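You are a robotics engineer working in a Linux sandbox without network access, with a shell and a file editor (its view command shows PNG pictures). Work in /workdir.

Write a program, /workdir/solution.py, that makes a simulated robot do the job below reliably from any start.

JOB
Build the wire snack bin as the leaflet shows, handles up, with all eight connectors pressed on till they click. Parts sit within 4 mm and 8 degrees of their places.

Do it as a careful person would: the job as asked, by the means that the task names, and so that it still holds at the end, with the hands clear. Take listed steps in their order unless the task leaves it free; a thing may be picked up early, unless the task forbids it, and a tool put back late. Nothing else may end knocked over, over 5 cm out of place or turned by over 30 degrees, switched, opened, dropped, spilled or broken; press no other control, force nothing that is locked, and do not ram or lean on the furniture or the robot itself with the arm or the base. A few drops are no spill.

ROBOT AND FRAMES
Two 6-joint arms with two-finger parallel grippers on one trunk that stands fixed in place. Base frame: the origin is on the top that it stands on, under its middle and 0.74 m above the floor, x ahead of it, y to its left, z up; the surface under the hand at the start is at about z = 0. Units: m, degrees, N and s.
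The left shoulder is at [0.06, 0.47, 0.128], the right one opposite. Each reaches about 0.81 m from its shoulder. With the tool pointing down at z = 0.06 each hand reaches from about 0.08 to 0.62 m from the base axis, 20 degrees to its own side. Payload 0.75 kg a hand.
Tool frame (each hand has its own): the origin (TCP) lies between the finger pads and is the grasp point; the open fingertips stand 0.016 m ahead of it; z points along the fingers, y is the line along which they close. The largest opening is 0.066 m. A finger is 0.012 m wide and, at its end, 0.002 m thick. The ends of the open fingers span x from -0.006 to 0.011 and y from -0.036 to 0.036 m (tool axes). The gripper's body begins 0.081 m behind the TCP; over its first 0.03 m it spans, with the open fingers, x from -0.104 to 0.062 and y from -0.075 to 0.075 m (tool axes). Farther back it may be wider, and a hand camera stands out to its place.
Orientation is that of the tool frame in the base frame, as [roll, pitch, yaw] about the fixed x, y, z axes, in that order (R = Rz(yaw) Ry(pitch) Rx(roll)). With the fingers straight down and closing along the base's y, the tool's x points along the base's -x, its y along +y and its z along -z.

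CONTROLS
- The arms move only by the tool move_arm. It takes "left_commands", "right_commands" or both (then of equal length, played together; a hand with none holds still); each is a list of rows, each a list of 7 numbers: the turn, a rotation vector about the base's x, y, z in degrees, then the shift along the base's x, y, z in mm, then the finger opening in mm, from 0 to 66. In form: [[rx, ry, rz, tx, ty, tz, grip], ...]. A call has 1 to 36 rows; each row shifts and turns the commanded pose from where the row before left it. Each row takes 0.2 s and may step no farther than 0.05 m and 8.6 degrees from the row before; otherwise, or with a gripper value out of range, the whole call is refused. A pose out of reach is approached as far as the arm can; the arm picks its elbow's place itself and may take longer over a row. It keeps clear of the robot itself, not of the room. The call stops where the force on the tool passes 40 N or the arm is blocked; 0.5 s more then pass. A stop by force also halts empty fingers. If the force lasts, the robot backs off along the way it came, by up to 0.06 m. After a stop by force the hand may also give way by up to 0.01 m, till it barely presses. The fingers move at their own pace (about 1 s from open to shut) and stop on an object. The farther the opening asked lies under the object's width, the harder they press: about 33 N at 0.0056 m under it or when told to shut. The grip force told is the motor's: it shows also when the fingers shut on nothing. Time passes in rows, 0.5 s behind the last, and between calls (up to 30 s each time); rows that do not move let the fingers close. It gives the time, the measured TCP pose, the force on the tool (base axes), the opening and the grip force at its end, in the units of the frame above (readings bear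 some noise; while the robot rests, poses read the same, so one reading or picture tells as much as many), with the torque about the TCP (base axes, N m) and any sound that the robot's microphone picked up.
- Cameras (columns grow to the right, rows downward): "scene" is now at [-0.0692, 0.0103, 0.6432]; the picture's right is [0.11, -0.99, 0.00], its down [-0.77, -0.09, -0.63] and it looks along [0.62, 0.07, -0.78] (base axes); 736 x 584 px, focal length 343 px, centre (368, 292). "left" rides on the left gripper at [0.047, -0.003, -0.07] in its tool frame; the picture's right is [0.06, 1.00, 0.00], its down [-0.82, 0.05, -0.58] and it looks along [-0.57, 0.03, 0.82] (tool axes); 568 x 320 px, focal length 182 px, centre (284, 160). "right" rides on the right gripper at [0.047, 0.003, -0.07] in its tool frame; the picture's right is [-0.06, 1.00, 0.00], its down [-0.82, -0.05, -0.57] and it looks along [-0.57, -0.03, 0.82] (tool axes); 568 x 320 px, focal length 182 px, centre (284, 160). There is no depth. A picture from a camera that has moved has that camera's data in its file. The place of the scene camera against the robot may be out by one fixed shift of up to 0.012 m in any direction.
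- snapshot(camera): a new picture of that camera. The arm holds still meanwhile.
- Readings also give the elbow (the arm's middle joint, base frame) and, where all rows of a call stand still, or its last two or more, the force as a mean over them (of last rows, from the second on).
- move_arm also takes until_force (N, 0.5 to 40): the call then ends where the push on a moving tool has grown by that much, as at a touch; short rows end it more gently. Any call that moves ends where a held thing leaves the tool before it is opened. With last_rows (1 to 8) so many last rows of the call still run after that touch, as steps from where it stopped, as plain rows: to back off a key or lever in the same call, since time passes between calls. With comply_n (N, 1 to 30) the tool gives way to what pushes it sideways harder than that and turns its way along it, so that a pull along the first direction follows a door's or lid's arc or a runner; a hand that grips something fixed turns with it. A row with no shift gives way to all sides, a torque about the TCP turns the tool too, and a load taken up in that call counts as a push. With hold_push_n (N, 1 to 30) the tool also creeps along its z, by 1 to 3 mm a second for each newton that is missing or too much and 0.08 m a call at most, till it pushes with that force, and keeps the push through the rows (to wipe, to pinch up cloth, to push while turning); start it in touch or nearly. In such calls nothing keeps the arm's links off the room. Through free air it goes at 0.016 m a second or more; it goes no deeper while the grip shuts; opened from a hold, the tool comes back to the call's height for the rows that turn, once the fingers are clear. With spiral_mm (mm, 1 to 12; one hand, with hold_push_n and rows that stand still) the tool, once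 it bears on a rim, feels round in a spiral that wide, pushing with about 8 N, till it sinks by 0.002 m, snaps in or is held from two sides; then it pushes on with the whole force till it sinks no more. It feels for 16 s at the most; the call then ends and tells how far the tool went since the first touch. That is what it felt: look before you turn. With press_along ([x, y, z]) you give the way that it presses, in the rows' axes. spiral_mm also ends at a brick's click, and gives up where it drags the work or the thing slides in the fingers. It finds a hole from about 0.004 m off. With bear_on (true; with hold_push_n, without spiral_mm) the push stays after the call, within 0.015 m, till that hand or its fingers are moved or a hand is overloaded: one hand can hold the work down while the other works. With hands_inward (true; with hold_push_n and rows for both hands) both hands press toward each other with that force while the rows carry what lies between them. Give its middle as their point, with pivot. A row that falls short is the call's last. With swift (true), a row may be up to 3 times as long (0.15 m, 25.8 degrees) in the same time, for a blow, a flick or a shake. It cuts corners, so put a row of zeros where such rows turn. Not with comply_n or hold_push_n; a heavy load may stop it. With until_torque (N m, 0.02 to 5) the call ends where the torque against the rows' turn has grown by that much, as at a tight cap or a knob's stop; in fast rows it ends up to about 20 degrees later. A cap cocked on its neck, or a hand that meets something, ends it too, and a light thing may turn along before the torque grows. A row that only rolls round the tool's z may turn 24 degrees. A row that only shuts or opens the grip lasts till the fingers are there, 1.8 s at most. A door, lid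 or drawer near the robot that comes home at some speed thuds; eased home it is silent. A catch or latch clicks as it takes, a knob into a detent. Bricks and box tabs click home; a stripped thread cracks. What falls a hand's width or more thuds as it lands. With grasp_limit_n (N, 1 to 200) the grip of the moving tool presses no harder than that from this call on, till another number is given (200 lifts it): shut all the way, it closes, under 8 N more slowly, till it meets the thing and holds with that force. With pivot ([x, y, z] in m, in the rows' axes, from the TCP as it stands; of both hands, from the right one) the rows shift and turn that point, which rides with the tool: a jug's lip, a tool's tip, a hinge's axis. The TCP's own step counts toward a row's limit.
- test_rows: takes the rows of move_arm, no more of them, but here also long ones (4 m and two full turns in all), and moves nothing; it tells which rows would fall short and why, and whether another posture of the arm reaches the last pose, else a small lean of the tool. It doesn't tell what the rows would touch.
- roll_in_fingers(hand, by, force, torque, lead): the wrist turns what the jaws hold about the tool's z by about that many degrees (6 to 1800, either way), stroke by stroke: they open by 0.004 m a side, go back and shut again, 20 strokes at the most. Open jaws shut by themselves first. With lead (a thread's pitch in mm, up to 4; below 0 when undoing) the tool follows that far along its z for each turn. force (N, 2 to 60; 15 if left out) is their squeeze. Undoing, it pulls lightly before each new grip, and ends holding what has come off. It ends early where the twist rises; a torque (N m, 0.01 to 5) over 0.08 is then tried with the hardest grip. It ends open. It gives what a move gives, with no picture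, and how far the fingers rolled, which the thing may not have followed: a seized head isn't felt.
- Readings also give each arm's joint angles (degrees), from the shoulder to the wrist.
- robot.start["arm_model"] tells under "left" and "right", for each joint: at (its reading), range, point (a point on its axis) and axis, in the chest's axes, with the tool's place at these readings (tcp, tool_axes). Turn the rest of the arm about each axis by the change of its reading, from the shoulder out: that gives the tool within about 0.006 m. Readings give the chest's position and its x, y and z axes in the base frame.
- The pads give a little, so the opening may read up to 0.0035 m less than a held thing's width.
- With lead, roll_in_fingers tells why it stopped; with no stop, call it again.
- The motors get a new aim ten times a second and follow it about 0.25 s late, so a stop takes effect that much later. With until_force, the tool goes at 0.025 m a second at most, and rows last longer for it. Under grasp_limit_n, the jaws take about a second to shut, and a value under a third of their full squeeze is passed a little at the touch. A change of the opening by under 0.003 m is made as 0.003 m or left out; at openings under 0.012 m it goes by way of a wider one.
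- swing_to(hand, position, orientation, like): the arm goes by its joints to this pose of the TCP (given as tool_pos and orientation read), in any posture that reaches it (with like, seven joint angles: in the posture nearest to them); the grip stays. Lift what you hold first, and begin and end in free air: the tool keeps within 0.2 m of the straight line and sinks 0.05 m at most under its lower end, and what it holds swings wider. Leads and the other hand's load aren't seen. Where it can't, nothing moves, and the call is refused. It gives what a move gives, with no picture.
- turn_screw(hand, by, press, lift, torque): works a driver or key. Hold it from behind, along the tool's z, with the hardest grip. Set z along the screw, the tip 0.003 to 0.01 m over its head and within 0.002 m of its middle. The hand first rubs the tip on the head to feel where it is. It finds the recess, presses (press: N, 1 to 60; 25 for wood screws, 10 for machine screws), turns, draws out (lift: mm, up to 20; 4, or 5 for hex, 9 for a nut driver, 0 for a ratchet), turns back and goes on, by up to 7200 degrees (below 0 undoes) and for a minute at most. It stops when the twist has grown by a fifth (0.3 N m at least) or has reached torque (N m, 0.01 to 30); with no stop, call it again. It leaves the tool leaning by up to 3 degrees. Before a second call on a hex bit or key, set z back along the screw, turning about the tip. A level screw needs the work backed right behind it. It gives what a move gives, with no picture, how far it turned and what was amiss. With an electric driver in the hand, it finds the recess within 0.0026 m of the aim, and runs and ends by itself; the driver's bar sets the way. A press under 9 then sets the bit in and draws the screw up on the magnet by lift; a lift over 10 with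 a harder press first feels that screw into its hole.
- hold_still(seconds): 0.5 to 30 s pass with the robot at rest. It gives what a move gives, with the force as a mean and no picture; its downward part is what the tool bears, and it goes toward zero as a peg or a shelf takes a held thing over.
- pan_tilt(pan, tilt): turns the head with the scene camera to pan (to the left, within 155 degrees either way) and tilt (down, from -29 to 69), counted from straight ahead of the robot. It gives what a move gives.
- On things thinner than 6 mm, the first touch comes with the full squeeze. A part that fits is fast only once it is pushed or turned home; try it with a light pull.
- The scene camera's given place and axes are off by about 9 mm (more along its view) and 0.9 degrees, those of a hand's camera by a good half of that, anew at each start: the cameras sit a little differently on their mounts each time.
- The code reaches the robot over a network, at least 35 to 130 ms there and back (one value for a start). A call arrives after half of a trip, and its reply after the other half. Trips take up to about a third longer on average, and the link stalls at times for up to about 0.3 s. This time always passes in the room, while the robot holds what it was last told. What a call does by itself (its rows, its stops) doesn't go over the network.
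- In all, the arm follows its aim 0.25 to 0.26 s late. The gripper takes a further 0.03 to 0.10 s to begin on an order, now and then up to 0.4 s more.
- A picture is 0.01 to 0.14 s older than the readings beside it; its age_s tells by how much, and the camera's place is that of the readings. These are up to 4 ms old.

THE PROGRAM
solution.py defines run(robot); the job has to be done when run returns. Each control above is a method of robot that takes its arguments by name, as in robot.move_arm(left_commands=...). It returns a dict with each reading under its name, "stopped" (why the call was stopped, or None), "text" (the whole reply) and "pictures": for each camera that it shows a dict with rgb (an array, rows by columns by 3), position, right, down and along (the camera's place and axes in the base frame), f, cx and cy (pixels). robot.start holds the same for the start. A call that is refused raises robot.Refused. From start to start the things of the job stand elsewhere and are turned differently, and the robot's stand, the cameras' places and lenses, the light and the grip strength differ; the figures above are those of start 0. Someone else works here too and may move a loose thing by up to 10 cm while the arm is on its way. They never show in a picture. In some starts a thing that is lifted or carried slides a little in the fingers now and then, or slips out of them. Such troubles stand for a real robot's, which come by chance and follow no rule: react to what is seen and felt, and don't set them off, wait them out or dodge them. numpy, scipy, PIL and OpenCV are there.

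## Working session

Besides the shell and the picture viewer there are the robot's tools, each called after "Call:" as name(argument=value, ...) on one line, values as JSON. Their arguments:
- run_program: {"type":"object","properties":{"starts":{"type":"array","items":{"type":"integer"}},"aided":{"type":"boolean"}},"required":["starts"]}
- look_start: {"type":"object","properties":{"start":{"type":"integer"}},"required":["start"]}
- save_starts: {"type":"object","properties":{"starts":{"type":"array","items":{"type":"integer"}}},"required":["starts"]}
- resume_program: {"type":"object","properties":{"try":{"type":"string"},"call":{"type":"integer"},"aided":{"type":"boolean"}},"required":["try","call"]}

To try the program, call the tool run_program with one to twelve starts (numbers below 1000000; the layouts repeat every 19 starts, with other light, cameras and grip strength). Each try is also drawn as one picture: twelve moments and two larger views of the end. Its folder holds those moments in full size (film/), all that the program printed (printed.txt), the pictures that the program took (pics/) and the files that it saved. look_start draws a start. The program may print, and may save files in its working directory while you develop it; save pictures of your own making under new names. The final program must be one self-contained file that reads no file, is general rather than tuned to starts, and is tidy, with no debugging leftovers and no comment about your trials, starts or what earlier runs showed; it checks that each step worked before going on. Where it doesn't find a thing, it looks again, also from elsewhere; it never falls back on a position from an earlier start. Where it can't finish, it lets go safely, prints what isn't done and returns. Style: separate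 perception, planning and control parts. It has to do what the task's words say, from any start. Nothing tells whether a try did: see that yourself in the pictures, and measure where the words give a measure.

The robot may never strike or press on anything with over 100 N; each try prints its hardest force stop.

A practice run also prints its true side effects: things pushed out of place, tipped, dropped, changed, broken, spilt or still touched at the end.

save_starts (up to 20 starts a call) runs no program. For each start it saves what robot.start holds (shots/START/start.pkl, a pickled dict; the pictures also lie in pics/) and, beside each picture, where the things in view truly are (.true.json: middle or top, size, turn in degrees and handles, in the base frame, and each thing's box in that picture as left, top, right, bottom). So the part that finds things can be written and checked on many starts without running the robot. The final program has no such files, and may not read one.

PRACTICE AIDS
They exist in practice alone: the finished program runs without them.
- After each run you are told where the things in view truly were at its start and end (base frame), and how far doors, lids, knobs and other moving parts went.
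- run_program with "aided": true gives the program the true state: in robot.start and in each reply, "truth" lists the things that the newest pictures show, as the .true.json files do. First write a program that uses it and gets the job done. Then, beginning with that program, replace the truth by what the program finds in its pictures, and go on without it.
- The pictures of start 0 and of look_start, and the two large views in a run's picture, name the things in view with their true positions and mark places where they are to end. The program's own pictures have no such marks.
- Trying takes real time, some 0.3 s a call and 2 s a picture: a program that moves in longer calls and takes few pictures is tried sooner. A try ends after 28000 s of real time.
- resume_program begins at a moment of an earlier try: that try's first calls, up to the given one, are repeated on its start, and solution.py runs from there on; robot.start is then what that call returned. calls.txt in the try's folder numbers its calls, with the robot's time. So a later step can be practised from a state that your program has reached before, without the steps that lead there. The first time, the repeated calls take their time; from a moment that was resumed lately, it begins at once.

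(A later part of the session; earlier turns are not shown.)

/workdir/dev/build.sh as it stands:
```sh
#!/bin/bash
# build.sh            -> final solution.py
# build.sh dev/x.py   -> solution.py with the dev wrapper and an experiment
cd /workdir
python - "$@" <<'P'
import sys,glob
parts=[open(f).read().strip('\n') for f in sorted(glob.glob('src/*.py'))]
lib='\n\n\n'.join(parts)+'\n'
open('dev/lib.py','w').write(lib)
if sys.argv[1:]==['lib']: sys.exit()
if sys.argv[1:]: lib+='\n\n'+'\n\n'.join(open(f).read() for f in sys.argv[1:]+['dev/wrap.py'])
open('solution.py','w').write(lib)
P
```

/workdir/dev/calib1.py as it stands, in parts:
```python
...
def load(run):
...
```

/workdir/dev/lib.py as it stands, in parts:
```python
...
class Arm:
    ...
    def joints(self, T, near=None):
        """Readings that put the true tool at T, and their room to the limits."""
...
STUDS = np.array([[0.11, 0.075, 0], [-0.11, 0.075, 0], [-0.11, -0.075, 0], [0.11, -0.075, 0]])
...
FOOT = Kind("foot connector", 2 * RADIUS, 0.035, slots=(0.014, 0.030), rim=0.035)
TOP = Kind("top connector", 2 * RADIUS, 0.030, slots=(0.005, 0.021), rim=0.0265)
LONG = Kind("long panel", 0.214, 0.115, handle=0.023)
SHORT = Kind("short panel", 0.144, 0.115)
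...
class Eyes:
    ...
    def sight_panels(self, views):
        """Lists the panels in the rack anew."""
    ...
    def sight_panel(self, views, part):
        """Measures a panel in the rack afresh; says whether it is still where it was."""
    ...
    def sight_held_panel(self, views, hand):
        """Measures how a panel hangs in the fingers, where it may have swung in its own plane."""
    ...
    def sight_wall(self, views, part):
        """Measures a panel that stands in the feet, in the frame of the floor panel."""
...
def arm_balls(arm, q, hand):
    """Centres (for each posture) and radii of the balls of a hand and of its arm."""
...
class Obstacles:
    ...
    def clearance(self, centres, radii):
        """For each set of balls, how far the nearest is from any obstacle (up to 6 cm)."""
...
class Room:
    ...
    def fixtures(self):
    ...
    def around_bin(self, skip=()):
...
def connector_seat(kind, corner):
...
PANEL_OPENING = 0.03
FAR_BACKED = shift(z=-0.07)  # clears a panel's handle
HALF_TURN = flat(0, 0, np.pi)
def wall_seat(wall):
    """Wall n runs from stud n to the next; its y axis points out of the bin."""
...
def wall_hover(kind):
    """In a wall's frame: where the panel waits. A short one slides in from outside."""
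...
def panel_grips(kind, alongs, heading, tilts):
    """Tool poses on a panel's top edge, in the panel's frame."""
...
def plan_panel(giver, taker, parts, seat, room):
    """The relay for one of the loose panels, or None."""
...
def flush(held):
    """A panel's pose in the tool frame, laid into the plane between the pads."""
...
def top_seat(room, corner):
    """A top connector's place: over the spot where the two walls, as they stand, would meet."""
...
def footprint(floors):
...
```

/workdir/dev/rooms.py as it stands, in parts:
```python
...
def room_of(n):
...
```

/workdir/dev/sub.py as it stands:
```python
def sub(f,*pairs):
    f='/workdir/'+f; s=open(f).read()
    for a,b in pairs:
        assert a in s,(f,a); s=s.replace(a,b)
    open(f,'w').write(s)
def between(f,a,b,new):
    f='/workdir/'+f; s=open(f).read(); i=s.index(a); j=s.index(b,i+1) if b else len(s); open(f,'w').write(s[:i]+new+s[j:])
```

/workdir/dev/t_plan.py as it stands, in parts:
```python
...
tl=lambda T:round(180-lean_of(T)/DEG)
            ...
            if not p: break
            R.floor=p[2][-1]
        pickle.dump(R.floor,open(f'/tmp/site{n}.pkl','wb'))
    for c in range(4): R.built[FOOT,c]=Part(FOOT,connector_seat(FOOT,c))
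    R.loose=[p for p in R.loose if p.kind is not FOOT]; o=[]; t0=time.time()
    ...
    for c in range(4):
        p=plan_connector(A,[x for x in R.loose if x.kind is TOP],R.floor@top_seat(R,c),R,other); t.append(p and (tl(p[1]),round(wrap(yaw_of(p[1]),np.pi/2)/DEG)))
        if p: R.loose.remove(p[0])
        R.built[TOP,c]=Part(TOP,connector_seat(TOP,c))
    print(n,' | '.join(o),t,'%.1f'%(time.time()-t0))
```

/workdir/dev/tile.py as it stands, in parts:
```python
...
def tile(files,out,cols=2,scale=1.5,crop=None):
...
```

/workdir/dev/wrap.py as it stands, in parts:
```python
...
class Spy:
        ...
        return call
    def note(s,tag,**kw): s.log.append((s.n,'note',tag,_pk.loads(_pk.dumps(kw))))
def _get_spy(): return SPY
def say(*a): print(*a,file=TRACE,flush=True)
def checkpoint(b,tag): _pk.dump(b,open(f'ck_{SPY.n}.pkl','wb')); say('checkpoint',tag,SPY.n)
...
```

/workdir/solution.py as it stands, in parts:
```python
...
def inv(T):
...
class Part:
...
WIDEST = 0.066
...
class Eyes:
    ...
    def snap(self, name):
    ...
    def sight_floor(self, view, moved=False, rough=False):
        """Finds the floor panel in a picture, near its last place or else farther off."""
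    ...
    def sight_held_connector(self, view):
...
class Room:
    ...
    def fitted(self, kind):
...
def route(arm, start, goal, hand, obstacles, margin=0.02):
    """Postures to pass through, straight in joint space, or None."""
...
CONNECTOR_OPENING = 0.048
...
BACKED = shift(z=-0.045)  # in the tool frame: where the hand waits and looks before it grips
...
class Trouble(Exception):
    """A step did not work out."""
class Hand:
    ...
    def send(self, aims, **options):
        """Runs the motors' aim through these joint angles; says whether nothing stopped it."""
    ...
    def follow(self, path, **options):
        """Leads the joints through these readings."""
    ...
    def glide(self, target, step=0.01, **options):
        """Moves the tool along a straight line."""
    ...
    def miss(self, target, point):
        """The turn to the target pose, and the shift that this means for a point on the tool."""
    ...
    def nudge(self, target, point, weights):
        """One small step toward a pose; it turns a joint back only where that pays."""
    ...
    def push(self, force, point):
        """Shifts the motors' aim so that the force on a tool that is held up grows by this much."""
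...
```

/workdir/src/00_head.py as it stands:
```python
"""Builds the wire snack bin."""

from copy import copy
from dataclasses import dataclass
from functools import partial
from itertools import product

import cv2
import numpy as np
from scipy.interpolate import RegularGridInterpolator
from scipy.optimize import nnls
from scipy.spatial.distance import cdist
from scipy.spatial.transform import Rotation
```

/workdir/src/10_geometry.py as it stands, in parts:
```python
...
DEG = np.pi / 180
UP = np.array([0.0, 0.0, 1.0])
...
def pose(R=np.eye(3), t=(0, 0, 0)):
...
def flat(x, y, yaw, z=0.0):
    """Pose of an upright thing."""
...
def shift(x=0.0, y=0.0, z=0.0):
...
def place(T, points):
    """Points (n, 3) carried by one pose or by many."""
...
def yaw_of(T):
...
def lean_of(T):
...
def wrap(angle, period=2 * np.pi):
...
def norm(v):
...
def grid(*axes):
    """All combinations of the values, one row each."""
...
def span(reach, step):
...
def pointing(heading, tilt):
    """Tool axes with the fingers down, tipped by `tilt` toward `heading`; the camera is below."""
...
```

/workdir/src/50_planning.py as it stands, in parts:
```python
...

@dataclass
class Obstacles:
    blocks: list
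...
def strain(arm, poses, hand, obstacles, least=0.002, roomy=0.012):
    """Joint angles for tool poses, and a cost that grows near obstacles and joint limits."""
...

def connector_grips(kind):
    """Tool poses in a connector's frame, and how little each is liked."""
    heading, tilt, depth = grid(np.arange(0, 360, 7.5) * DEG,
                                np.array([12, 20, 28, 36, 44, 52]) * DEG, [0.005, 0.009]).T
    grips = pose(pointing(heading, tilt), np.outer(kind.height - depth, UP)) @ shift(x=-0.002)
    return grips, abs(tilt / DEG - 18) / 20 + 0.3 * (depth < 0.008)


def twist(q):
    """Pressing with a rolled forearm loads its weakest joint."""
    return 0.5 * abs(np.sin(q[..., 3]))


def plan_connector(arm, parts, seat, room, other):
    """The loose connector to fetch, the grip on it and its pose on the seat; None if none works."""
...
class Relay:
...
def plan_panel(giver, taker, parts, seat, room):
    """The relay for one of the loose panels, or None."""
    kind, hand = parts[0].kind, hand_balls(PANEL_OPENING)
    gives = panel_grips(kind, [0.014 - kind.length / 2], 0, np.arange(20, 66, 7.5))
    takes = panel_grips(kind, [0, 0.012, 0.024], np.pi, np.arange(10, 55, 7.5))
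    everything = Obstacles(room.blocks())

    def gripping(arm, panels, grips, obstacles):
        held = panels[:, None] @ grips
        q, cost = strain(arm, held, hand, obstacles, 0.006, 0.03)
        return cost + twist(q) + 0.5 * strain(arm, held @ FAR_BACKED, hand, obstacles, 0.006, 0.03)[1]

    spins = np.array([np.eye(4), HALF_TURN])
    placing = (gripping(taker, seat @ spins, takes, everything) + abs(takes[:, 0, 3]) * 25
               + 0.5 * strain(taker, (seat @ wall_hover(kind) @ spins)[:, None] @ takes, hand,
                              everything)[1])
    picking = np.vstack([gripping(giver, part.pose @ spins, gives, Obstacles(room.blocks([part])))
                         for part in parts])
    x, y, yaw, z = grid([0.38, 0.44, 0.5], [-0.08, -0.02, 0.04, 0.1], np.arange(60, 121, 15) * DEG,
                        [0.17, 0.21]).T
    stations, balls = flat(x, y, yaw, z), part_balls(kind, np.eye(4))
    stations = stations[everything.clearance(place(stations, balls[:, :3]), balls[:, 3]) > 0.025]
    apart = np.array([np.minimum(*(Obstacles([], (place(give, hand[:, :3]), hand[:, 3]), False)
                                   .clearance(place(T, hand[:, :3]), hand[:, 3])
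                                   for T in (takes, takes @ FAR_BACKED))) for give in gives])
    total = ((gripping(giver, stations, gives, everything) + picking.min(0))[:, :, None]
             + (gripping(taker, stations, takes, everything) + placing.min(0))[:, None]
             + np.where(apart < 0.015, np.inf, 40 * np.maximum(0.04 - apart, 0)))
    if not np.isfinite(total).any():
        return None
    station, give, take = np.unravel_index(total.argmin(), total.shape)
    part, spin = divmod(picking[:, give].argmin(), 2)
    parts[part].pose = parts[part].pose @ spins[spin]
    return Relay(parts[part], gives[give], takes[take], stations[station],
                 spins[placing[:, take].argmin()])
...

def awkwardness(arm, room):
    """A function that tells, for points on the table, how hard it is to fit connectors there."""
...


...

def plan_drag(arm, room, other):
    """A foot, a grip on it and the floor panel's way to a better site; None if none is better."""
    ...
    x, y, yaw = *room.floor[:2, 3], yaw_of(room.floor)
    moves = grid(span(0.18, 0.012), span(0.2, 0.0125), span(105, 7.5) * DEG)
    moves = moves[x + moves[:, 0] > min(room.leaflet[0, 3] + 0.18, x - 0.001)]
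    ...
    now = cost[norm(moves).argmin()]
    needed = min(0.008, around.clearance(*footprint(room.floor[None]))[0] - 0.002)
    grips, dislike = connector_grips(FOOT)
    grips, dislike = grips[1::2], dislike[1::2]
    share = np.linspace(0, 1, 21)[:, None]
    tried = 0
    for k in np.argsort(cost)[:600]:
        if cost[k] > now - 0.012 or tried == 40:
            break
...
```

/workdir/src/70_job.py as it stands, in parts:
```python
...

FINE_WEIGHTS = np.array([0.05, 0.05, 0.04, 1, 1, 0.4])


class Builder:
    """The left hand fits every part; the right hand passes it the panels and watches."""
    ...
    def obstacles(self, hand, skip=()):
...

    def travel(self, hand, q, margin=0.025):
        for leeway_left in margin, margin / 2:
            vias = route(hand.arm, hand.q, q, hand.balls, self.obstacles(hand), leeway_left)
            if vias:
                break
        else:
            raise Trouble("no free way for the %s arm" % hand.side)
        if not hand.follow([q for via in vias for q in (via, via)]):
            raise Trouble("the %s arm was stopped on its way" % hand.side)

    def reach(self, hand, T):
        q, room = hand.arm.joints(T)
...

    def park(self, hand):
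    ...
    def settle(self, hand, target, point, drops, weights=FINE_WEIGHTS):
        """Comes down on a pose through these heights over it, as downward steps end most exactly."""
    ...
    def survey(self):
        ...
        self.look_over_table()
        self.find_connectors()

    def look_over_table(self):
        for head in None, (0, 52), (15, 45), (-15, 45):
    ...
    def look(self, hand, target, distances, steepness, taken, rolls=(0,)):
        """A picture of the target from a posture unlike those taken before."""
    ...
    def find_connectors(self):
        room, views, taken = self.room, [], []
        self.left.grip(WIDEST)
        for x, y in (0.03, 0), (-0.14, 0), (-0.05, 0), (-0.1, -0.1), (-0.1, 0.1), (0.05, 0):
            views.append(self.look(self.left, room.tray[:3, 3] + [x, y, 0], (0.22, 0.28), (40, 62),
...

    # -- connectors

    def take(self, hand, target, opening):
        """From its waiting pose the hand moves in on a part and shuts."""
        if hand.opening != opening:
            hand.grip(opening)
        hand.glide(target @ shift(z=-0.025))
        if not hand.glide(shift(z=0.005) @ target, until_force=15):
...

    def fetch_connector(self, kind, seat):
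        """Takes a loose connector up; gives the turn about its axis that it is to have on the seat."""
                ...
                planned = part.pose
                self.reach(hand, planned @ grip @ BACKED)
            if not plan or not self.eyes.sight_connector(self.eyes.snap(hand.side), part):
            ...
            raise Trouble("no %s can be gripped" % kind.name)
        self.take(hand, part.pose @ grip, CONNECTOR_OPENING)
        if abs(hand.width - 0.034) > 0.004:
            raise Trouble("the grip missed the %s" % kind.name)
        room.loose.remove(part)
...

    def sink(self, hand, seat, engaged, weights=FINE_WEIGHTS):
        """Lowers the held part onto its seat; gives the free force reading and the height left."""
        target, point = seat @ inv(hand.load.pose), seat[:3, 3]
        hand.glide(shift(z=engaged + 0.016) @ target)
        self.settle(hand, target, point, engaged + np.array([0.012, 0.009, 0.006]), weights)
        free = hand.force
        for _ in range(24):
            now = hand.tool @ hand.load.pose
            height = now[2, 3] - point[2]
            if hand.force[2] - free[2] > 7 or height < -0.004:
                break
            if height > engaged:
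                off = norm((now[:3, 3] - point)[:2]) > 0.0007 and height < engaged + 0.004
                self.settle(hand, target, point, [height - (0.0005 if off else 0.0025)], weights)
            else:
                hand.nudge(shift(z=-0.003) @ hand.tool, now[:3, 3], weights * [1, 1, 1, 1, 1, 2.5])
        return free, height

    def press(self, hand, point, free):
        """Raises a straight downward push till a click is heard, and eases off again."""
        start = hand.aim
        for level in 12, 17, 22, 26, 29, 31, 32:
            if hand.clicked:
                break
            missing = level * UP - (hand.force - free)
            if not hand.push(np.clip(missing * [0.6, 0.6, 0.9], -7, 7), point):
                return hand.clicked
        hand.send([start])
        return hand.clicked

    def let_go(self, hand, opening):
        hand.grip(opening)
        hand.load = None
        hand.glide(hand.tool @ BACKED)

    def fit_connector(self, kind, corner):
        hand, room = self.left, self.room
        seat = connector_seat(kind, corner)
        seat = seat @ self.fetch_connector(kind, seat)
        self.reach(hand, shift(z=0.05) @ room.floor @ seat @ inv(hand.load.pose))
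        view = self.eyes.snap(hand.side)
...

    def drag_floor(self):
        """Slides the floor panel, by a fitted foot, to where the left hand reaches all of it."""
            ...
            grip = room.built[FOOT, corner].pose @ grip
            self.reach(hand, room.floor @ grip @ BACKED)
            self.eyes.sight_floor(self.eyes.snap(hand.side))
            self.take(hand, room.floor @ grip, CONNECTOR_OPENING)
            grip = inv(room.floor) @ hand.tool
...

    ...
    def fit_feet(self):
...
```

```bash
cd /workdir; cat > dev/t_site.py <<'E'
import sys; sys.path.insert(0,'/workdir/dev')
from rooms import *
def jobs():
    out=[]
    for c in range(4):
        h,t=grid(np.arange(0,360,22.5)*DEG,np.array([20,32,44,56])*DEG).T
        out.append((connector_seat(FOOT,c)@pose(pointing(h,t),FOOT.height*UP-.006*UP),t))
    for w in range(4):
        k=(LONG,SHORT)[w%2]; g=panel_grips(k,[0],np.pi,np.array([18,30,42,54]))
        out.append((np.vstack([wall_seat(w)@g,wall_seat(w)@HALF_TURN@g]),np.tile(np.array([18,30,42,54])*DEG,2)))
    for c in range(4):
        h,t=grid(np.arange(45,360,90)*DEG,np.array([20,32,44,56])*DEG).T
        out.append((connector_seat(TOP,c)@pose(pointing(h,t),TOP.height*UP-.003*UP),t))
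    return out
np.set_printoptions(linewidth=250)
J=jobs()
hand=np.array([[0,0,-.1,.07],[0,0,-.16,.043],[0,0,-.2,.048]])
def margins(A,F,R,J):
    O=Obstacles(R.fixtures()[:1],table=False); out=[]; tl=[]
    for g,t in J:
        T=F[:,None]@g; q,room=A.joints(T); r2=A.joints(shift(z=.03)@T)[1]; room=np.minimum(room,r2)
        m=np.full(room.shape,-1.0); ok=room>3*DEG
        m[ok]=np.minimum(O.clearance(*arm_balls(A,q[ok],hand))/.03,room[ok]/(30*DEG))
        m=np.minimum(m,1)-np.maximum(t/DEG-25,0)/60
        out.append(m.max(1)); tl.append(t[m.argmax(1)]/DEG)
    return np.array(out).T,np.array(tl).T
for n in range(19):
    R,A,B=room_of(n); t0=time.time()
    F=flat(*grid(np.arange(.34,.66,.0075),np.arange(-.1,.3,.0075),np.arange(0,180,7.5)*DEG).T)
    F=F[(F[:,0,3]>R.leaflet[0,3]+.18)&(norm(place(F,STUDS)-A.shoulder).max(-1)<.8)]
    F=F[Obstacles(R.around_bin(),table=False).clearance(*footprint(F))>.008]
    F=F[np.argsort(norm(place(F,STUDS)-A.shoulder).max(-1))[:400]]
    m,t=margins(A,F,R,J); k=(m.min(1)+.1*m.mean(1)).argmax()
    mr,tr=margins(B,F[[k]],R,J[4:8])
    print(n,F[k,:2,3],round(yaw_of(F[k])/DEG),' '.join('%d:%d'%(a*10,b)+' |'*(i%4==3) for i,(a,b) in enumerate(zip(m[k],t[k]))),'right walls',' '.join('%d:%d'%(a*10,b) for a,b in zip(mr[0],tr[0])))
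E
python dev/t_site.py
```

```text
0 [0.42 0.19] 0 10:20 10:20 10:20 10:20 | 10:18 10:18 8:29 10:18 | 10:20 10:20 10:20 10:20 | right walls -10:18 2:54 -10:18 -10:18
1 [0.44 0.21] 0 10:20 10:20 10:20 9:20 | 10:18 10:18 10:18 10:18 | 10:20 10:20 10:20 9:20 | right walls -10:18 -1:54 -10:18 -10:18
2 [0.39 0.14] 90 10:20 10:20 9:20 10:20 | 10:18 10:18 10:18 10:18 | 10:20 10:20 8:32 10:20 | right walls 6:42 6:29 -10:18 -10:18
3 [0.45 0.19] 82 10:20 10:20 9:20 10:20 | 10:18 10:18 10:18 10:18 | 10:20 10:20 8:32 10:20 | right walls -10:18 -10:18 -10:18 -10:18
4 [0.49 0.06] 7 8:32 10:20 8:20 0:44 | 10:18 10:18 -3:54 1:54 | 8:32 10:20 8:32 0:56 | right walls -10:18 6:42 -2:42 -10:18
5 [0.42 0.17] 172 10:20 8:20 10:20 10:20 | 8:29 9:29 10:18 10:18 | 10:20 8:32 10:20 10:20 | right walls -10:18 -10:18 -10:18 1:54
6 [0.39 0.16] 82 10:20 10:20 10:20 10:20 | 10:18 10:18 10:18 10:18 | 10:20 10:20 10:20 10:20 | right walls 1:42 -8:42 -10:18 -10:18
7 [0.41 0.19] 90 10:20 10:20 10:20 10:20 | 10:18 10:18 10:18 10:18 | 10:20 10:20 10:20 10:20 | right walls -1:54 -10:18 -10:18 -10:18
8 [0.45 0.17] 0 10:20 10:20 7:20 4:32 | 10:18 10:18 2:42 9:29 | 10:20 10:20 10:20 3:44 | right walls -10:18 3:54 -10:18 -10:18
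9 [0.4  0.16] 90 10:20 10:20 10:20 10:20 | 10:18 10:18 10:18 10:18 | 10:20 10:20 10:20 10:20 | right walls 1:54 -9:42 -10:18 -10:18
10 [0.51 0.07] 7 8:32 10:20 9:20 0:44 | 10:18 10:18 -5:54 -3:54 | 8:32 10:20 8:32 1:56 | right walls -10:18 7:42 0:42 -10:18
11 [0.42 0.19] 0 10:20 10:20 10:20 10:20 | 10:18 10:18 10:18 10:18 | 10:20 10:20 10:20 10:20 | right walls -10:18 -2:54 -10:18 -10:18
12 [0.44 0.18] 0 10:20 10:20 10:20 8:20 | 10:18 10:18 10:18 9:29 | 10:20 10:20 10:20 8:32 | right walls -10:18 3:54 -10:18 -10:18
13 [0.38 0.17] 90 10:20 10:20 10:20 10:20 | 10:18 10:18 10:18 10:18 | 10:20 10:20 10:20 10:20 | right walls 1:54 -9:42 -10:18 -10:18
14 [0.42 0.18] 0 10:20 10:20 10:20 9:20 | 10:18 10:18 10:18 10:18 | 10:20 10:20 10:20 9:20 | right walls -10:18 3:54 -10:18 -10:18
15 [0.44 0.18] 0 10:20 10:20 6:32 3:44 | 10:18 10:18 0:29 9:29 | 10:20 10:20 10:20 0:44 | right walls -10:18 3:54 -10:18 -10:18
16 [0.43 0.22] 0 10:20 10:20 10:20 10:20 | 10:18 10:18 10:18 10:18 | 10:20 10:20 10:20 10:20 | right walls -10:18 -3:54 -10:18 -10:18
17 [0.42 0.18] 82 10:20 10:20 10:20 10:20 | 10:18 10:18 10:18 10:18 | 10:20 10:20 10:20 10:20 | right walls 2:54 -10:18 -10:18 -10:18
18 [0.44 0.17] 172 10:20 6:32 10:20 10:20 | 6:42 7:29 10:18 10:18 | 10:20 5:32 10:20 10:20 | right walls -10:18 -10:18 -10:18 2:54
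```

```bash
cd /workdir; python - <<'P'
import sys; sys.path.insert(0,'dev')
from sub import *
sub('dev/t_site.py',("""g=panel_grips(k,[0],np.pi,np.array([18,30,42,54]))
        out.append((np.vstack([wall_seat(w)@g,wall_seat(w)@HALF_TURN@g]),np.tile(np.array([18,30,42,54])*DEG,2)))""",
"""g=panel_grips(k,[0,.025,k.length/2-.02],np.pi,np.array([18,30,42,54]))
        out.append((np.vstack([wall_seat(w)@g,wall_seat(w)@HALF_TURN@g]),np.tile(np.array([18,30,42,54,25,31,43,55,35,37,45,57])*DEG,2)))"""),
("for n in range(19):","for n in 4,8,10,15,18:"),("np.array([20,32,44,56])","np.array([20,32,40,48,56])"))
P
python dev/t_site.py
```

```text
4 [0.49 0.07] 0 7:32 10:20 9:20 0:48 | 10:18 10:18 4:43 0:57 | 8:32 10:20 10:20 0:56 | right walls -10:18 8:37 2:37 -10:18
8 [0.45 0.17] 0 10:20 10:20 7:20 4:40 | 10:18 10:18 8:35 9:29 | 10:20 10:20 10:20 2:40 | right walls -10:18 6:45 -10:18 -10:18
10 [0.5  0.09] 0 8:32 10:20 9:20 1:48 | 10:18 10:18 6:35 0:57 | 8:32 10:20 10:20 1:48 | right walls -10:18 8:37 -2:37 -10:18
15 [0.44 0.18] 0 10:20 10:20 6:32 3:48 | 10:18 10:18 3:37 9:25 | 10:20 10:20 10:20 0:48 | right walls -10:18 6:45 -10:18 -10:18
18 [0.46 0.18] 0 10:20 10:20 9:20 7:32 | 10:18 10:18 8:37 8:31 | 10:20 10:20 10:20 7:40 | right walls -10:18 5:45 -10:18 -10:18
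```

```bash
cd /workdir
python - <<'P'
import sys; sys.path.insert(0,'dev')
from sub import *
sub('src/00_head.py',("from scipy.interpolate import RegularGridInterpolator\n",""))
between('src/50_planning.py','def connector_grips','def twist','''def connector_grips(kind, step=7.5):
    """Tool poses in a connector's frame, and how little each is liked."""
    heading, tilt, back = grid(np.arange(0, 360, step) * DEG, np.arange(12, 61, 8) * DEG,
                               [0, 0.005]).T
    grips = (pose(pointing(heading, tilt), (kind.height - 0.009) * UP)
             @ pose(t=np.outer(back, -UP)) @ shift(x=-0.002))
    return grips, abs(tilt / DEG - 18) / 20 + 60 * back + 0.3 * np.sin(2 * heading) ** 2


''')
sub('src/50_planning.py',('''@dataclass
class Relay:''','''def placing_grips(kind):
    """The left hand's grips on a panel, and how little each is liked."""
    grips = panel_grips(kind, np.linspace(0, kind.length / 2 - 0.02, 4), np.pi, np.arange(10, 60, 8))
    return grips, 25 * grips[:, 0, 3] + np.maximum(np.pi - lean_of(grips) - 25 * DEG, 0) / (30 * DEG)


@dataclass
class Relay:'''),
("    takes = panel_grips(kind, [0, 0.012, 0.024], np.pi, np.arange(10, 55, 7.5))\n","    takes, dislike = placing_grips(kind)\n"),
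("+ abs(takes[:, 0, 3]) * 25\n","+ dislike\n"),
('''        return cost + twist(q) + 0.5 * strain''','''        return cost + 0.5 * twist(q) + 0.5 * strain'''),
("[0.38, 0.44, 0.5], [-0.08, -0.02, 0.04, 0.1]","[0.36, 0.42, 0.48], [-0.08, -0.02, 0.04, 0.1]"),
("    total = ((gripping(giver, stations, gives, everything) + picking.min(0))[:, :, None]\n             + (gripping(taker, stations, takes, everything) + placing.min(0))[:, None]",
 "    total = ((0.5 * gripping(giver, stations, gives, everything) + picking.min(0))[:, :, None]\n             + (0.5 * gripping(taker, stations, takes, everything) + placing.min(0))[:, None]"))
between('src/50_planning.py','def awkwardness','def plan_drag','''def fittings():
    """For each of the twelve parts, a choice of tool poses in the floor's frame, with dislikes."""
    for index in range(4):
        for kind, rows in (FOOT, np.s_[:, 1::2, 0]), (TOP, np.s_[1::2, 1:, 1]):
            grips, dislike = connector_grips(kind, 45)
            picked = np.arange(len(grips)).reshape(8, -1, 2)[rows].ravel()
            yield connector_seat(kind, index) @ grips[picked], dislike[picked]
        grips, dislike = placing_grips((LONG, SHORT)[index % 2])
        yield (wall_seat(index) @ np.vstack([grips[::2], HALF_TURN @ grips[::2]]),
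               np.tile(dislike[::2], 2))


def site_cost(arm, floors, room):
    """How awkward it is for the arm to build on the floor panel at these poses."""
    leaflet, costs = Obstacles(room.fixtures()[:1]), []
    hand = np.array([[0, 0, -0.1, 0.05], [0, 0, -0.16, 0.043], [0, 0, -0.2, 0.048]])
    for grips, dislike in fittings():
        cost = np.maximum(*(strain(arm, shift(z=z) @ floors[:, None] @ grips, hand, leaflet,
                                   roomy=0.025)[1] for z in (0, 0.035)))
        costs.append(np.minimum((cost + dislike).min(1), 8))
    return np.max(costs, 0) + 0.2 * np.sum(costs, 0)


''')
between('src/50_planning.py','    moves = grid(span(0.18','    needed = min(0.008','''    moves = grid(span(0.18, 0.009), span(0.216, 0.009), span(105, 7.5) * DEG)
    moves = moves[x + moves[:, 0] > room.leaflet[0, 3] + 0.18]
    floors = flat(*(moves + [x, y, yaw]).T)
    clear = around.clearance(*footprint(floors))
    far = norm(place(floors, STUDS) - arm.shoulder).max(1) + np.where(clear < 0.008, np.inf, 0)
    rows = np.argsort(far)[:900]
    rows = np.r_[rows[:300], rows[300::2]]
    moves = moves[rows]
    cost = (site_cost(arm, floors[rows], room) + 40 * np.maximum(0.02 - clear[rows], 0)
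            + 0.1 * abs(moves[:, 2]))
    now = site_cost(arm, room.floor[None], room)[0]
''')
sub('src/50_planning.py',("for k in np.argsort(cost)[:600]:\n        if cost[k] > now - 0.012 or","for k in np.argsort(cost):\n        if cost[k] > now - 0.3 or"),
("grips, dislike = connector_grips(FOOT)\n    grips, dislike = grips[1::2], dislike[1::2]","grips, dislike = (values[::2] for values in connector_grips(FOOT))"))
sub('dev/t_plan.py',("            R.floor=p[2][-1]\n","            R.floor=p[2][-1]; print('   drag',R.floor[:2,3],round(yaw_of(R.floor)/DEG),site_cost(A,R.floor[None],R),'%.1f'%time.process_time())\n"),
("    for c in range(4): R.built[FOOT,c]","    f=[]\n    for c in range(4):\n        p=plan_connector(A,[x for x in R.loose if x.kind is FOOT],R.floor@connector_seat(FOOT,c),R,other); f.append(p and tl(p[1]))\n    for c in range(4): R.built[FOOT,c]"),
("print(n,' | '","print(n,f,' | '"),("t.append(p and (tl(p[1]),round(wrap(yaw_of(p[1]),np.pi/2)/DEG)))","t.append(p and tl(p[1]))"))
P
dev/build.sh lib; rm -f /tmp/site*.pkl; timeout 550 python dev/t_plan.py
```

```text
   drag [0.43 0.19] -176 [1.39] 5.0
0 [20, 20, 20, 20] g50 t26/0 st[36 10 17] 75 | g57 t18/0 st[36 10 17] 105 | g65 t18/0 st[36 10 17] 105 | g57 t26/0 st[36 10 17] 75 [20, 20, 20, 20] 2.5
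   drag [0.41 0.17] 88 [1.41] 17.9
1 [20, 20, 20, 20] g57 t18/0 st[36 10 17] 105 | g50 t26/0 st[36 10 17] 75 | g65 t26/0 st[36  4 17] 119 | g57 t26/0 st[36 10 17] 75 [20, 20, 20, 20] 2.8
   drag [0.43 0.17] -179 [1.5] 30.6
2 [20, 20, 20, 20] g50 t26/0 st[36 10 17] 75 | g50 t26/0 st[36 10 17] 75 | g57 t26/0 st[36 10 17] 75 | g57 t26/0 st[36 10 17] 75 [20, 20, 20, 20] 2.9
   drag [0.45 0.19] -98 [1.4] 44.0
3 [20, 20, 20, 20] g50 t26/0 st[36 10 17] 75 | g50 t26/0 st[36 10 17] 75 | g57 t26/0 st[36 10 21] 105 | g57 t26/0 st[36 10 21] 105 [20, 20, 20, 20] 2.5
   drag [0.49 0.06] 179 [5.53] 57.1
4 [20, 52, 20, 20] g35 t42/0 st[36 10 17] 59 | g28 t42/0 st[36 -8 17] 105 | NONE | g50 t34/0 st[36 -2 17] 119 [20, None, 28, 20] 1.7
   drag [0.42 0.17] -3 [1.42] 68.0
5 [20, 20, 20, 20] g57 t18/0 st[36 10 17] 105 | g50 t26/0 st[36 10 17] 75 | g65 t26/0 st[36  4 17] 119 | g65 t26/0 st[36  4 17] 119 [20, 20, 20, 20] 2.6
   drag [0.38 0.14] 90 [1.34] 81.7
6 [20, 20, 20, 20] g50 t26/0 st[36 10 17] 75 | g42 t34/0 st[36 10 21] 75 | g50 t34/0 st[36 -2 17] 119 | g50 t34/0 st[36 -2 17] 119 [20, 20, 20, 20] 2.4
   drag [0.44 0.21] 3 [1.34] 94.4
7 [20, 20, 20, 20] g57 t18/0 st[36 10 17] 105 | g42 t34/0 st[36 10 21] 75 | g65 t18/0 st[36 10 17] 105 | g50 t34/0 st[36 -2 17] 119 [20, 20, 20, 20] 2.4
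   drag [0.45 0.17] 178 [3.63] 107.3
8 [20, 28, 20, 20] g35 t34/28 st[36 10 17] 75 | g57 t18/0 st[36 10 17] 105 | g50 t34/0 st[36 10 21] 75 | g65 t18/0 st[36 10 17] 105 [20, 36, 20, 20] 2.1
   drag [0.44 0.19] 3 [1.39] 119.1
9 [20, 20, 20, 20] g65 t18/0 st[36 10 17] 105 | g50 t26/0 st[36 10 17] 75 | g57 t26/0 st[36 10 17] 75 | g57 t26/0 st[36 10 17] 75 [20, 20, 20, 20] 2.3
   drag [0.5  0.09] 178 [5.88] 130.4
10 [20, 44, 20, 20] g42 t34/0 st[36 10 21] 75 | g57 t18/0 st[36 10 17] 105 | NONE | g65 t18/0 st[36 10 17] 105 [20, None, 28, 20] 1.5
   drag [0.42 0.18] 3 [1.34] 140.0
11 [20, 20, 20, 20] g65 t18/0 st[36 10 17] 105 | g50 t26/0 st[36 10 17] 75 | g65 t18/0 st[36 10 17] 105 | g50 t34/0 st[36 -2 17] 119 [20, 20, 20, 20] 2.0
   drag [0.45 0.16] -179 [1.95] 151.1
12 [20, 20, 20, 20] g65 t18/0 st[36 10 17] 105 | g57 t18/0 st[36 10 17] 105 | g50 t34/0 st[36 -2 17] 119 | g65 t18/0 st[36 10 17] 105 [20, 28, 20, 20] 2.0
   drag [0.42 0.17] -168 [1.34] 162.4
13 [20, 20, 20, 20] g65 t18/0 st[36 10 17] 105 | g50 t26/0 st[36 10 17] 75 | g65 t18/0 st[36 10 17] 105 | g57 t26/0 st[36 10 17] 75 [20, 20, 20, 20] 2.1
   drag [0.39 0.14] 91 [1.41] 174.1
14 [20, 20, 20, 20] g50 t26/0 st[36 10 17] 75 | g42 t34/0 st[36 10 21] 75 | g57 t26/0 st[36 10 17] 75 | g50 t34/0 st[36 -2 17] 119 [20, 20, 20, 20] 2.2
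   drag [0.44 0.17] 176 [5.21] 185.7
15 [20, 36, 20, 20] g42 t34/0 st[36 10 21] 75 | g57 t18/0 st[36 10 17] 105 | g65 t26/0 st[36 10 21] 105 | g65 t18/0 st[36 10 17] 105 [20, None, 20, 20] 2.2
   drag [0.44 0.21] 180 [1.35] 197.2
16 [20, 20, 20, 20] g57 t18/0 st[36 10 17] 105 | g50 t26/0 st[36 10 17] 75 | g65 t26/0 st[36  4 17] 119 | g57 t26/0 st[36 10 17] 75 [20, 20, 20, 20] 2.3
   drag [0.43 0.16] 80 [1.36] 209.3
17 [20, 20, 20, 20] g57 t18/0 st[36 10 17] 105 | g50 t26/0 st[36 10 21] 90 | g65 t26/0 st[36  4 17] 119 | g57 t26/0 st[36 10 21] 105 [20, 20, 20, 20] 2.2
   drag [0.43 0.17] 2 [2.24] 221.2
18 [20, 20, 20, 20] g65 t18/0 st[36 10 17] 105 | g35 t34/28 st[36 10 17] 75 | g65 t18/0 st[36 10 17] 105 | g65 t26/0 st[36  4 17] 119 [20, 20, 20, 20] 2.3
```

```bash
cd /workdir
python - <<'P'
import sys; sys.path.insert(0,'dev')
from sub import *
f='src/70_job.py'
between(f,'    def travel(self','    def reach(self','''    def travel(self, hand, q, margin=0.025):
        for leeway_left in margin, margin / 2:
            vias = route(hand.arm, hand.q, q, hand.balls, self.obstacles(hand), leeway_left)
            if vias:
                break
        else:
            raise Trouble("no free way for the %s arm" % hand.side)
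        if not hand.follow([q for via in vias for q in (via, via)]):
            raise Trouble("the %s arm was stopped on its way" % hand.side)

''')
sub(f,("        self.left.grip(WIDEST)\n        for x, y","        self.left.opening = WIDEST\n        for x, y"),
("        self.left.grip(WIDEST)\n        for _ in range(5)","        self.left.opening = WIDEST\n        for _ in range(5)"),
("        self.find_connectors()\n\n    def look_over","        self.find_panels()\n        self.park(self.right)\n        self.find_connectors()\n\n    def look_over"),
('''    # -- connectors
''','''    def find_panels(self):
        room, views, taken = self.room, [], []
        self.right.opening, room.rack_known = WIDEST, False
        for _ in range(5):
            views.append(self.look(self.right, room.rack[:3, 3] + 0.07 * UP, (0.2, 0.26), (25, 70),
                                   taken))
            if len(views) > 1:
                self.eyes.sight_panels(views)
                if sum(not part.kind.slots for part in room.loose) == 4 - len(
                        room.fitted(LONG) + room.fitted(SHORT)):
                    room.rack_known = True
                    return

    def watch(self, target):
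        """A picture of a spot on the bin from the right hand."""
        self.right.opening = WIDEST
        return self.look(self.right, target, (0.2, 0.25, 0.3, 0.36), (25, 60), [])

    # -- connectors
'''),
("                self.reach(hand, planned @ grip @ BACKED)","                hand.opening = CONNECTOR_OPENING\n                self.reach(hand, planned @ grip @ BACKED)"),
("            self.reach(hand, room.floor @ grip @ BACKED)","            hand.opening = CONNECTOR_OPENING\n            self.reach(hand, room.floor @ grip @ BACKED)"),
('''    def take(self, hand, target, opening):
        """From its waiting pose the hand moves in on a part and shuts."""
        if hand.opening != opening:
            hand.grip(opening)
''','''    def take(self, hand, target):
        """From its waiting pose the hand moves in on a part and shuts."""
'''),(", CONNECTOR_OPENING)\n        if abs(hand.width",")\n        if abs(hand.width"),("room.floor @ grip, CONNECTOR_OPENING)","room.floor @ grip)"))
between(f,'    def sink(self','    def drag_floor','''    def sink(self, hand, seat, engaged, weights=FINE_WEIGHTS):
        """Lowers the held part onto its seat till it bears; gives the free force reading."""
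        target, point = seat @ inv(hand.load.pose), seat[:3, 3]
        hand.glide(shift(z=engaged + 0.011) @ target)
        self.settle(hand, target, point, engaged + np.array([0.008, 0.004]), weights)
        free, waits = hand.force, 4
        for _ in range(20):
            now = hand.tool @ hand.load.pose
            height = now[2, 3] - point[2]
            if hand.force[2] - free[2] > 7 or height < -0.004:
                break
            if height > engaged - 0.002:
                off = waits > 0 and norm((weights * hand.miss(target, point))[:5]) > 0.0015
                waits -= off
                self.settle(hand, target, point, [height - (0.0005 if off else 0.004)], weights)
            else:
                hand.nudge(shift(z=-0.004) @ hand.tool, now[:3, 3], weights * [1, 1, 1, 1, 1, 2.5])
        return free

    def press(self, hand, point, free, pushes):
        """Raises a straight push (N, each with a twist in degrees) till it snaps, and eases off."""
        start = hand.aim
        for level, spin in pushes:
            snapped = hand.clicked
            missing = level * UP - (hand.force - free)
            if not hand.push(np.clip(missing * [0.6, 0.6, 0.9], -7, 7), point, spin * DEG * (not snapped)):
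                return
            if snapped:
                break
        hand.send([start])

    def let_go(self, hand, opening, back=BACKED):
        hand.grip(opening)
        hand.load = None
        hand.glide(hand.tool @ back)

    def fit_connector(self, kind, corner):
        hand, room = self.left, self.room
        seat = connector_seat(kind, corner) if kind is FOOT else top_seat(room, corner)
        seat = seat @ self.fetch_connector(kind, seat)
        self.reach(hand, shift(z=0.04) @ room.floor @ seat @ inv(hand.load.pose))
        view = self.eyes.snap(hand.side)
        if not self.eyes.sight_floor(view):
            self.eyes.sight_floor(self.watch(room.floor[:3, 3]))
            self.park(self.right)
        self.eyes.sight_held_connector(view)
        hand.clicked = False
        free = self.sink(hand, room.floor @ seat, 0.01 if kind is FOOT else 0.021)
        self.press(hand, (room.floor @ seat)[:3, 3], free, CONNECTOR_PUSHES)
        self.let_go(hand, CONNECTOR_OPENING)
        room.built[kind, corner] = Part(kind, connector_seat(kind, corner))

    # -- panels

    def fetch_panel(self, kind, seat):
        """The right hand draws a panel out of the rack; gives the plan for the rest of its way."""
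        hand, room = self.right, self.room
        for _ in range(3):
            parts = [part for part in room.loose if part.kind is kind]
            relay = parts and plan_panel(hand.arm, self.left.arm, parts, room.floor @ seat, room)
            if relay:
                hand.opening = PANEL_OPENING
                self.reach(hand, relay.part.pose @ relay.give @ BACKED)
                if self.eyes.sight_panel([self.eyes.snap(hand.side), self.eyes.snap("scene")],
                                         relay.part):
                    break
            self.find_panels()
        else:
            raise Trouble("no %s can be gripped" % kind.name)
        self.take(hand, relay.part.pose @ relay.give)
        room.loose.remove(relay.part)
        hand.load = Part(kind, inv(hand.tool) @ relay.part.pose)
        hand.glide(shift(z=0.04) @ hand.tool)
        hand.load.pose = flush(hand.load.pose)
        return relay

    def hand_over(self, relay):
        giver, taker = self.right, self.left
        self.reach(giver, relay.station @ inv(giver.load.pose))
        self.eyes.sight_held_panel([self.eyes.snap("scene")], giver)
        grip = giver.tool @ giver.load.pose @ relay.take
        taker.opening = PANEL_OPENING
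        self.reach(taker, grip @ FAR_BACKED)
        self.eyes.snap("left")
        self.take(taker, grip)
        taker.load = Part(giver.load.kind, flush(inv(taker.tool) @ giver.tool @ giver.load.pose))
        self.let_go(giver, PANEL_OPENING, FAR_BACKED)
        self.park(giver)
        self.eyes.sight_held_panel([self.eyes.snap("scene"), self.eyes.snap("left")], taker)

    def fit_panel(self, wall):
        hand, room, kind = self.left, self.room, (LONG, SHORT)[wall % 2]
        self.park(hand)
        relay = self.fetch_panel(kind, wall_seat(wall))
        self.hand_over(relay)
        seat = wall_seat(wall) @ relay.spin
        self.reach(hand, room.floor @ wall_seat(wall) @ wall_hover(kind) @ relay.spin
                   @ inv(hand.load.pose))
        views = [self.watch((room.floor @ seat)[:3, 3] + 0.03 * UP), self.eyes.snap("left")]
        self.eyes.sight_floor(views[0])
        self.eyes.sight_held_panel(views, hand)
        hand.clicked = False
        free = self.sink(hand, room.floor @ seat, 0.021, PANEL_WEIGHTS)
        self.press(hand, (room.floor @ seat)[:3, 3], free, PANEL_PUSHES)
        self.let_go(hand, PANEL_OPENING, FAR_BACKED)
        part = room.built[kind, wall] = Part(kind, wall_seat(wall))
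        self.eyes.sight_wall([self.eyes.snap("right"), self.eyes.snap("left")], part)
        self.park(self.right)

    # -- the floor panel

''')
sub(f,("FINE_WEIGHTS = np.array([0.05, 0.05, 0.04, 1, 1, 0.4])\n","""FINE_WEIGHTS = np.array([0.04, 0.04, 0.04, 1, 1, 0.4])
PANEL_WEIGHTS = np.array([0.05, 0.05, 0.1, 1, 1, 0.4])
CONNECTOR_PUSHES = (13, 0), (19, 0), (24, 0), (24, 3), (27, -6), (29, 3), (32, 0), (32, 4), (32, -8)
PANEL_PUSHES = (11, 0), (14, 0)
"""))
sub('dev/wrap.py',("    def note(s,tag","    def true(s,name):\n        say('   TRUTH',*['%s %s y%.1f t%.1f z%s;'%(t['name'],np.round(np.array(t['centre'])*1000),t['yaw'],t['tilt'],t['foot_top_z']) for t in s.truth if name in t['name']])\n    def note(s,tag"))
P
cat > dev/expc.py <<'E'
LIMIT=2400
def run(robot):
    b=Builder(robot); b.survey(); checkpoint(b,'survey')
    b.fit_feet(); b.park(b.left); checkpoint(b,'feet')
    b.eyes.snap('scene'); robot.true('foot'); robot.true('floor')
    for w in 0,2,1,3:
        b.fit_panel(w); robot.true('panel'); checkpoint(b,'wall')
    for c in range(4):
        b.fit_connector(TOP,c); checkpoint(b,'top')
    b.park(b.left); b.eyes.snap('scene'); robot.true('')
E
dev/build.sh dev/expc.py; python -c "import ast;ast.parse(open('solution.py').read())"; python -m pyflakes solution.py 2>&1 | head
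```

```text
python3.13: No module named pyflakes
```

Call:
run_program(starts=[1,7], aided=true)

```text
start 1: the program ran to its end; ended at 744 s after 486 calls; force stops 0; side effects: none; picture: runs/010_start1/film.png
truly, at the start (base frame, m): wire floor panel middle [0.505, 0.113, 0.008], turned 126.0 degrees; long wire panel middle [0.486, -0.285, 0.073], turned 173.0 degrees; short wire panel middle [0.492, -0.238, 0.062], turned 173.0 degrees; long wire panel middle [0.498, -0.19, 0.073], turned 173.0 degrees; short wire panel middle [0.504, -0.142, 0.062], turned 173.0 degrees; foot connector middle [0.623, 0.412, 0.022], turned 108.0 degrees; top connector middle [0.322, 0.375, 0.015], turned 3.0 degrees; foot connector middle [0.614, 0.479, 0.022], turned -125.0 degrees; top connector middle [0.494, 0.486, 0.019], turned -48.0 degrees; foot connector middle [0.558, 0.386, 0.022], turned 93.0 degrees; top connector middle [0.337, 0.457, 0.015], turned -149.0 degrees; foot connector middle [0.554, 0.466, 0.022], turned 93.0 degrees; top connector middle [0.42, 0.459, 0.019], turned 93.0 degrees; wire bin leaflet middle [0.191, 0.087, 0.133], turned 87.0 degrees; connector tray middle [0.523, 0.424, 0.006], turned 93.0 degrees; panel tray middle [0.495, -0.216, 0.011], turned 83.0 degrees
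truly, at the end (base frame, m): wire floor panel middle [0.405, 0.169, 0.008], turned 89.0 degrees; long wire panel middle [0.478, 0.166, 0.089], turned -91.0 degrees; short wire panel middle [0.409, 0.28, 0.078], turned -1.0 degrees; long wire panel middle [0.329, 0.171, 0.089], turned -91.0 degrees; short wire panel middle [0.403, 0.059, 0.078], turned -1.0 degrees; foot connector middle [0.333, 0.281, 0.024], turned 87.0 degrees; top connector middle [0.472, 0.289, 0.146], turned 86.0 degrees; foot connector middle [0.478, 0.057, 0.024], turned 89.0 degrees; top connector middle [0.329, 0.265, 0.144], turned -2.0 degrees; foot connector middle [0.483, 0.277, 0.024], turned 89.0 degrees; top connector middle [0.467, 0.062, 0.147], turned -102.0 degrees; foot connector middle [0.328, 0.061, 0.024], turned -2.0 degrees; top connector middle [0.326, 0.061, 0.127], turned 88.0 degrees; connector tray middle [0.523, 0.424, 0.006], turned 93.0 degrees; panel tray middle [0.495, -0.216, 0.011], turned 83.0 degrees
calls 486 pics 84 wall 1316 cpu 40

start 7: the program ran to its end; ended at 355 s after 232 calls; force stops 0; side effects: none; picture: runs/010_start7/film.png
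truly, at the start (base frame, m): wire floor panel middle [0.51, 0.154, 0.008], turned -34.0 degrees; long wire panel middle [0.519, -0.2, 0.073], turned -175.0 degrees; short wire panel middle [0.515, -0.153, 0.062], turned -175.0 degrees; long wire panel middle [0.511, -0.104, 0.073], turned -175.0 degrees; short wire panel middle [0.507, -0.057, 0.062], turned -175.0 degrees; foot connector middle [0.606, 0.431, 0.022], turned -16.0 degrees; top connector middle [0.469, 0.419, 0.019], turned 4.0 degrees; foot connector middle [0.609, 0.518, 0.022], turned 159.0 degrees; top connector middle [0.348, 0.492, 0.015], turned 18.0 degrees; foot connector middle [0.543, 0.395, 0.022], turned 90.0 degrees; top connector middle [0.417, 0.519, 0.019], turned -45.0 degrees; foot connector middle [0.514, 0.503, 0.022], turned 106.0 degrees; top connector middle [0.324, 0.431, 0.015], turned 163.0 degrees; wire bin leaflet middle [0.2, 0.099, 0.133], turned 100.0 degrees; connector tray middle [0.51, 0.435, 0.006], turned 90.0 degrees; panel tray middle [0.513, -0.131, 0.011], turned 95.0 degrees
truly, at the end (base frame, m): wire floor panel middle [0.434, 0.201, 0.008], turned 2.0 degrees; long wire panel middle [0.431, 0.275, 0.089], turned 2.0 degrees; short wire panel middle [0.515, -0.153, 0.062], turned -175.0 degrees; long wire panel middle [0.511, -0.104, 0.073], turned -175.0 degrees; short wire panel middle [0.507, -0.057, 0.062], turned -175.0 degrees; foot connector middle [0.547, 0.13, 0.024], turned -88.0 degrees; top connector middle [0.469, 0.419, 0.019], turned 4.0 degrees; foot connector middle [0.541, 0.28, 0.024], turned -178.0 degrees; top connector middle [0.348, 0.492, 0.015], turned 18.0 degrees; foot connector middle [0.321, 0.271, 0.024], turned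 94.0 degrees; top connector middle [0.417, 0.519, 0.019], turned -45.0 degrees; foot connector middle [0.327, 0.122, 0.024], turned 2.0 degrees; top connector middle [0.324, 0.431, 0.015], turned 163.0 degrees; panel tray middle [0.513, -0.131, 0.011], turned 95.0 degrees; connector tray middle [0.51, 0.435, 0.006], turned 90.0 degrees; wire bin leaflet middle [0.2, 0.099, 0.133], turned 100.0 degrees
Traceback (most recent call last):
  File "solution.py", line 1895, in run
    try: _run(SPY)
         ~~~~^^^^^
  File "solution.py", line 1804, in run
    b.fit_panel(w); robot.true('panel'); checkpoint(b,'wall')
    ~~~~~~~~~~~^^^
  File "solution.py", line 1879, in w
    try: return f(s,*a,**k)
                ~^^^^^^^^^^
  File "solution.py", line 1740, in fit_panel
    relay = self.fetch_panel(kind, wall_seat(wall))
  File "solution.py", line 1879, in w
    try: return f(s,*a,**k)
                ~^^^^^^^^^^
  File "solution.py", line 1715, in fetch_panel
    raise Trouble("no %s can be gripped" % kind.name)
lib.Trouble: no long panel can be gripped

calls 232 pics 54 wall 531 cpu 29
```

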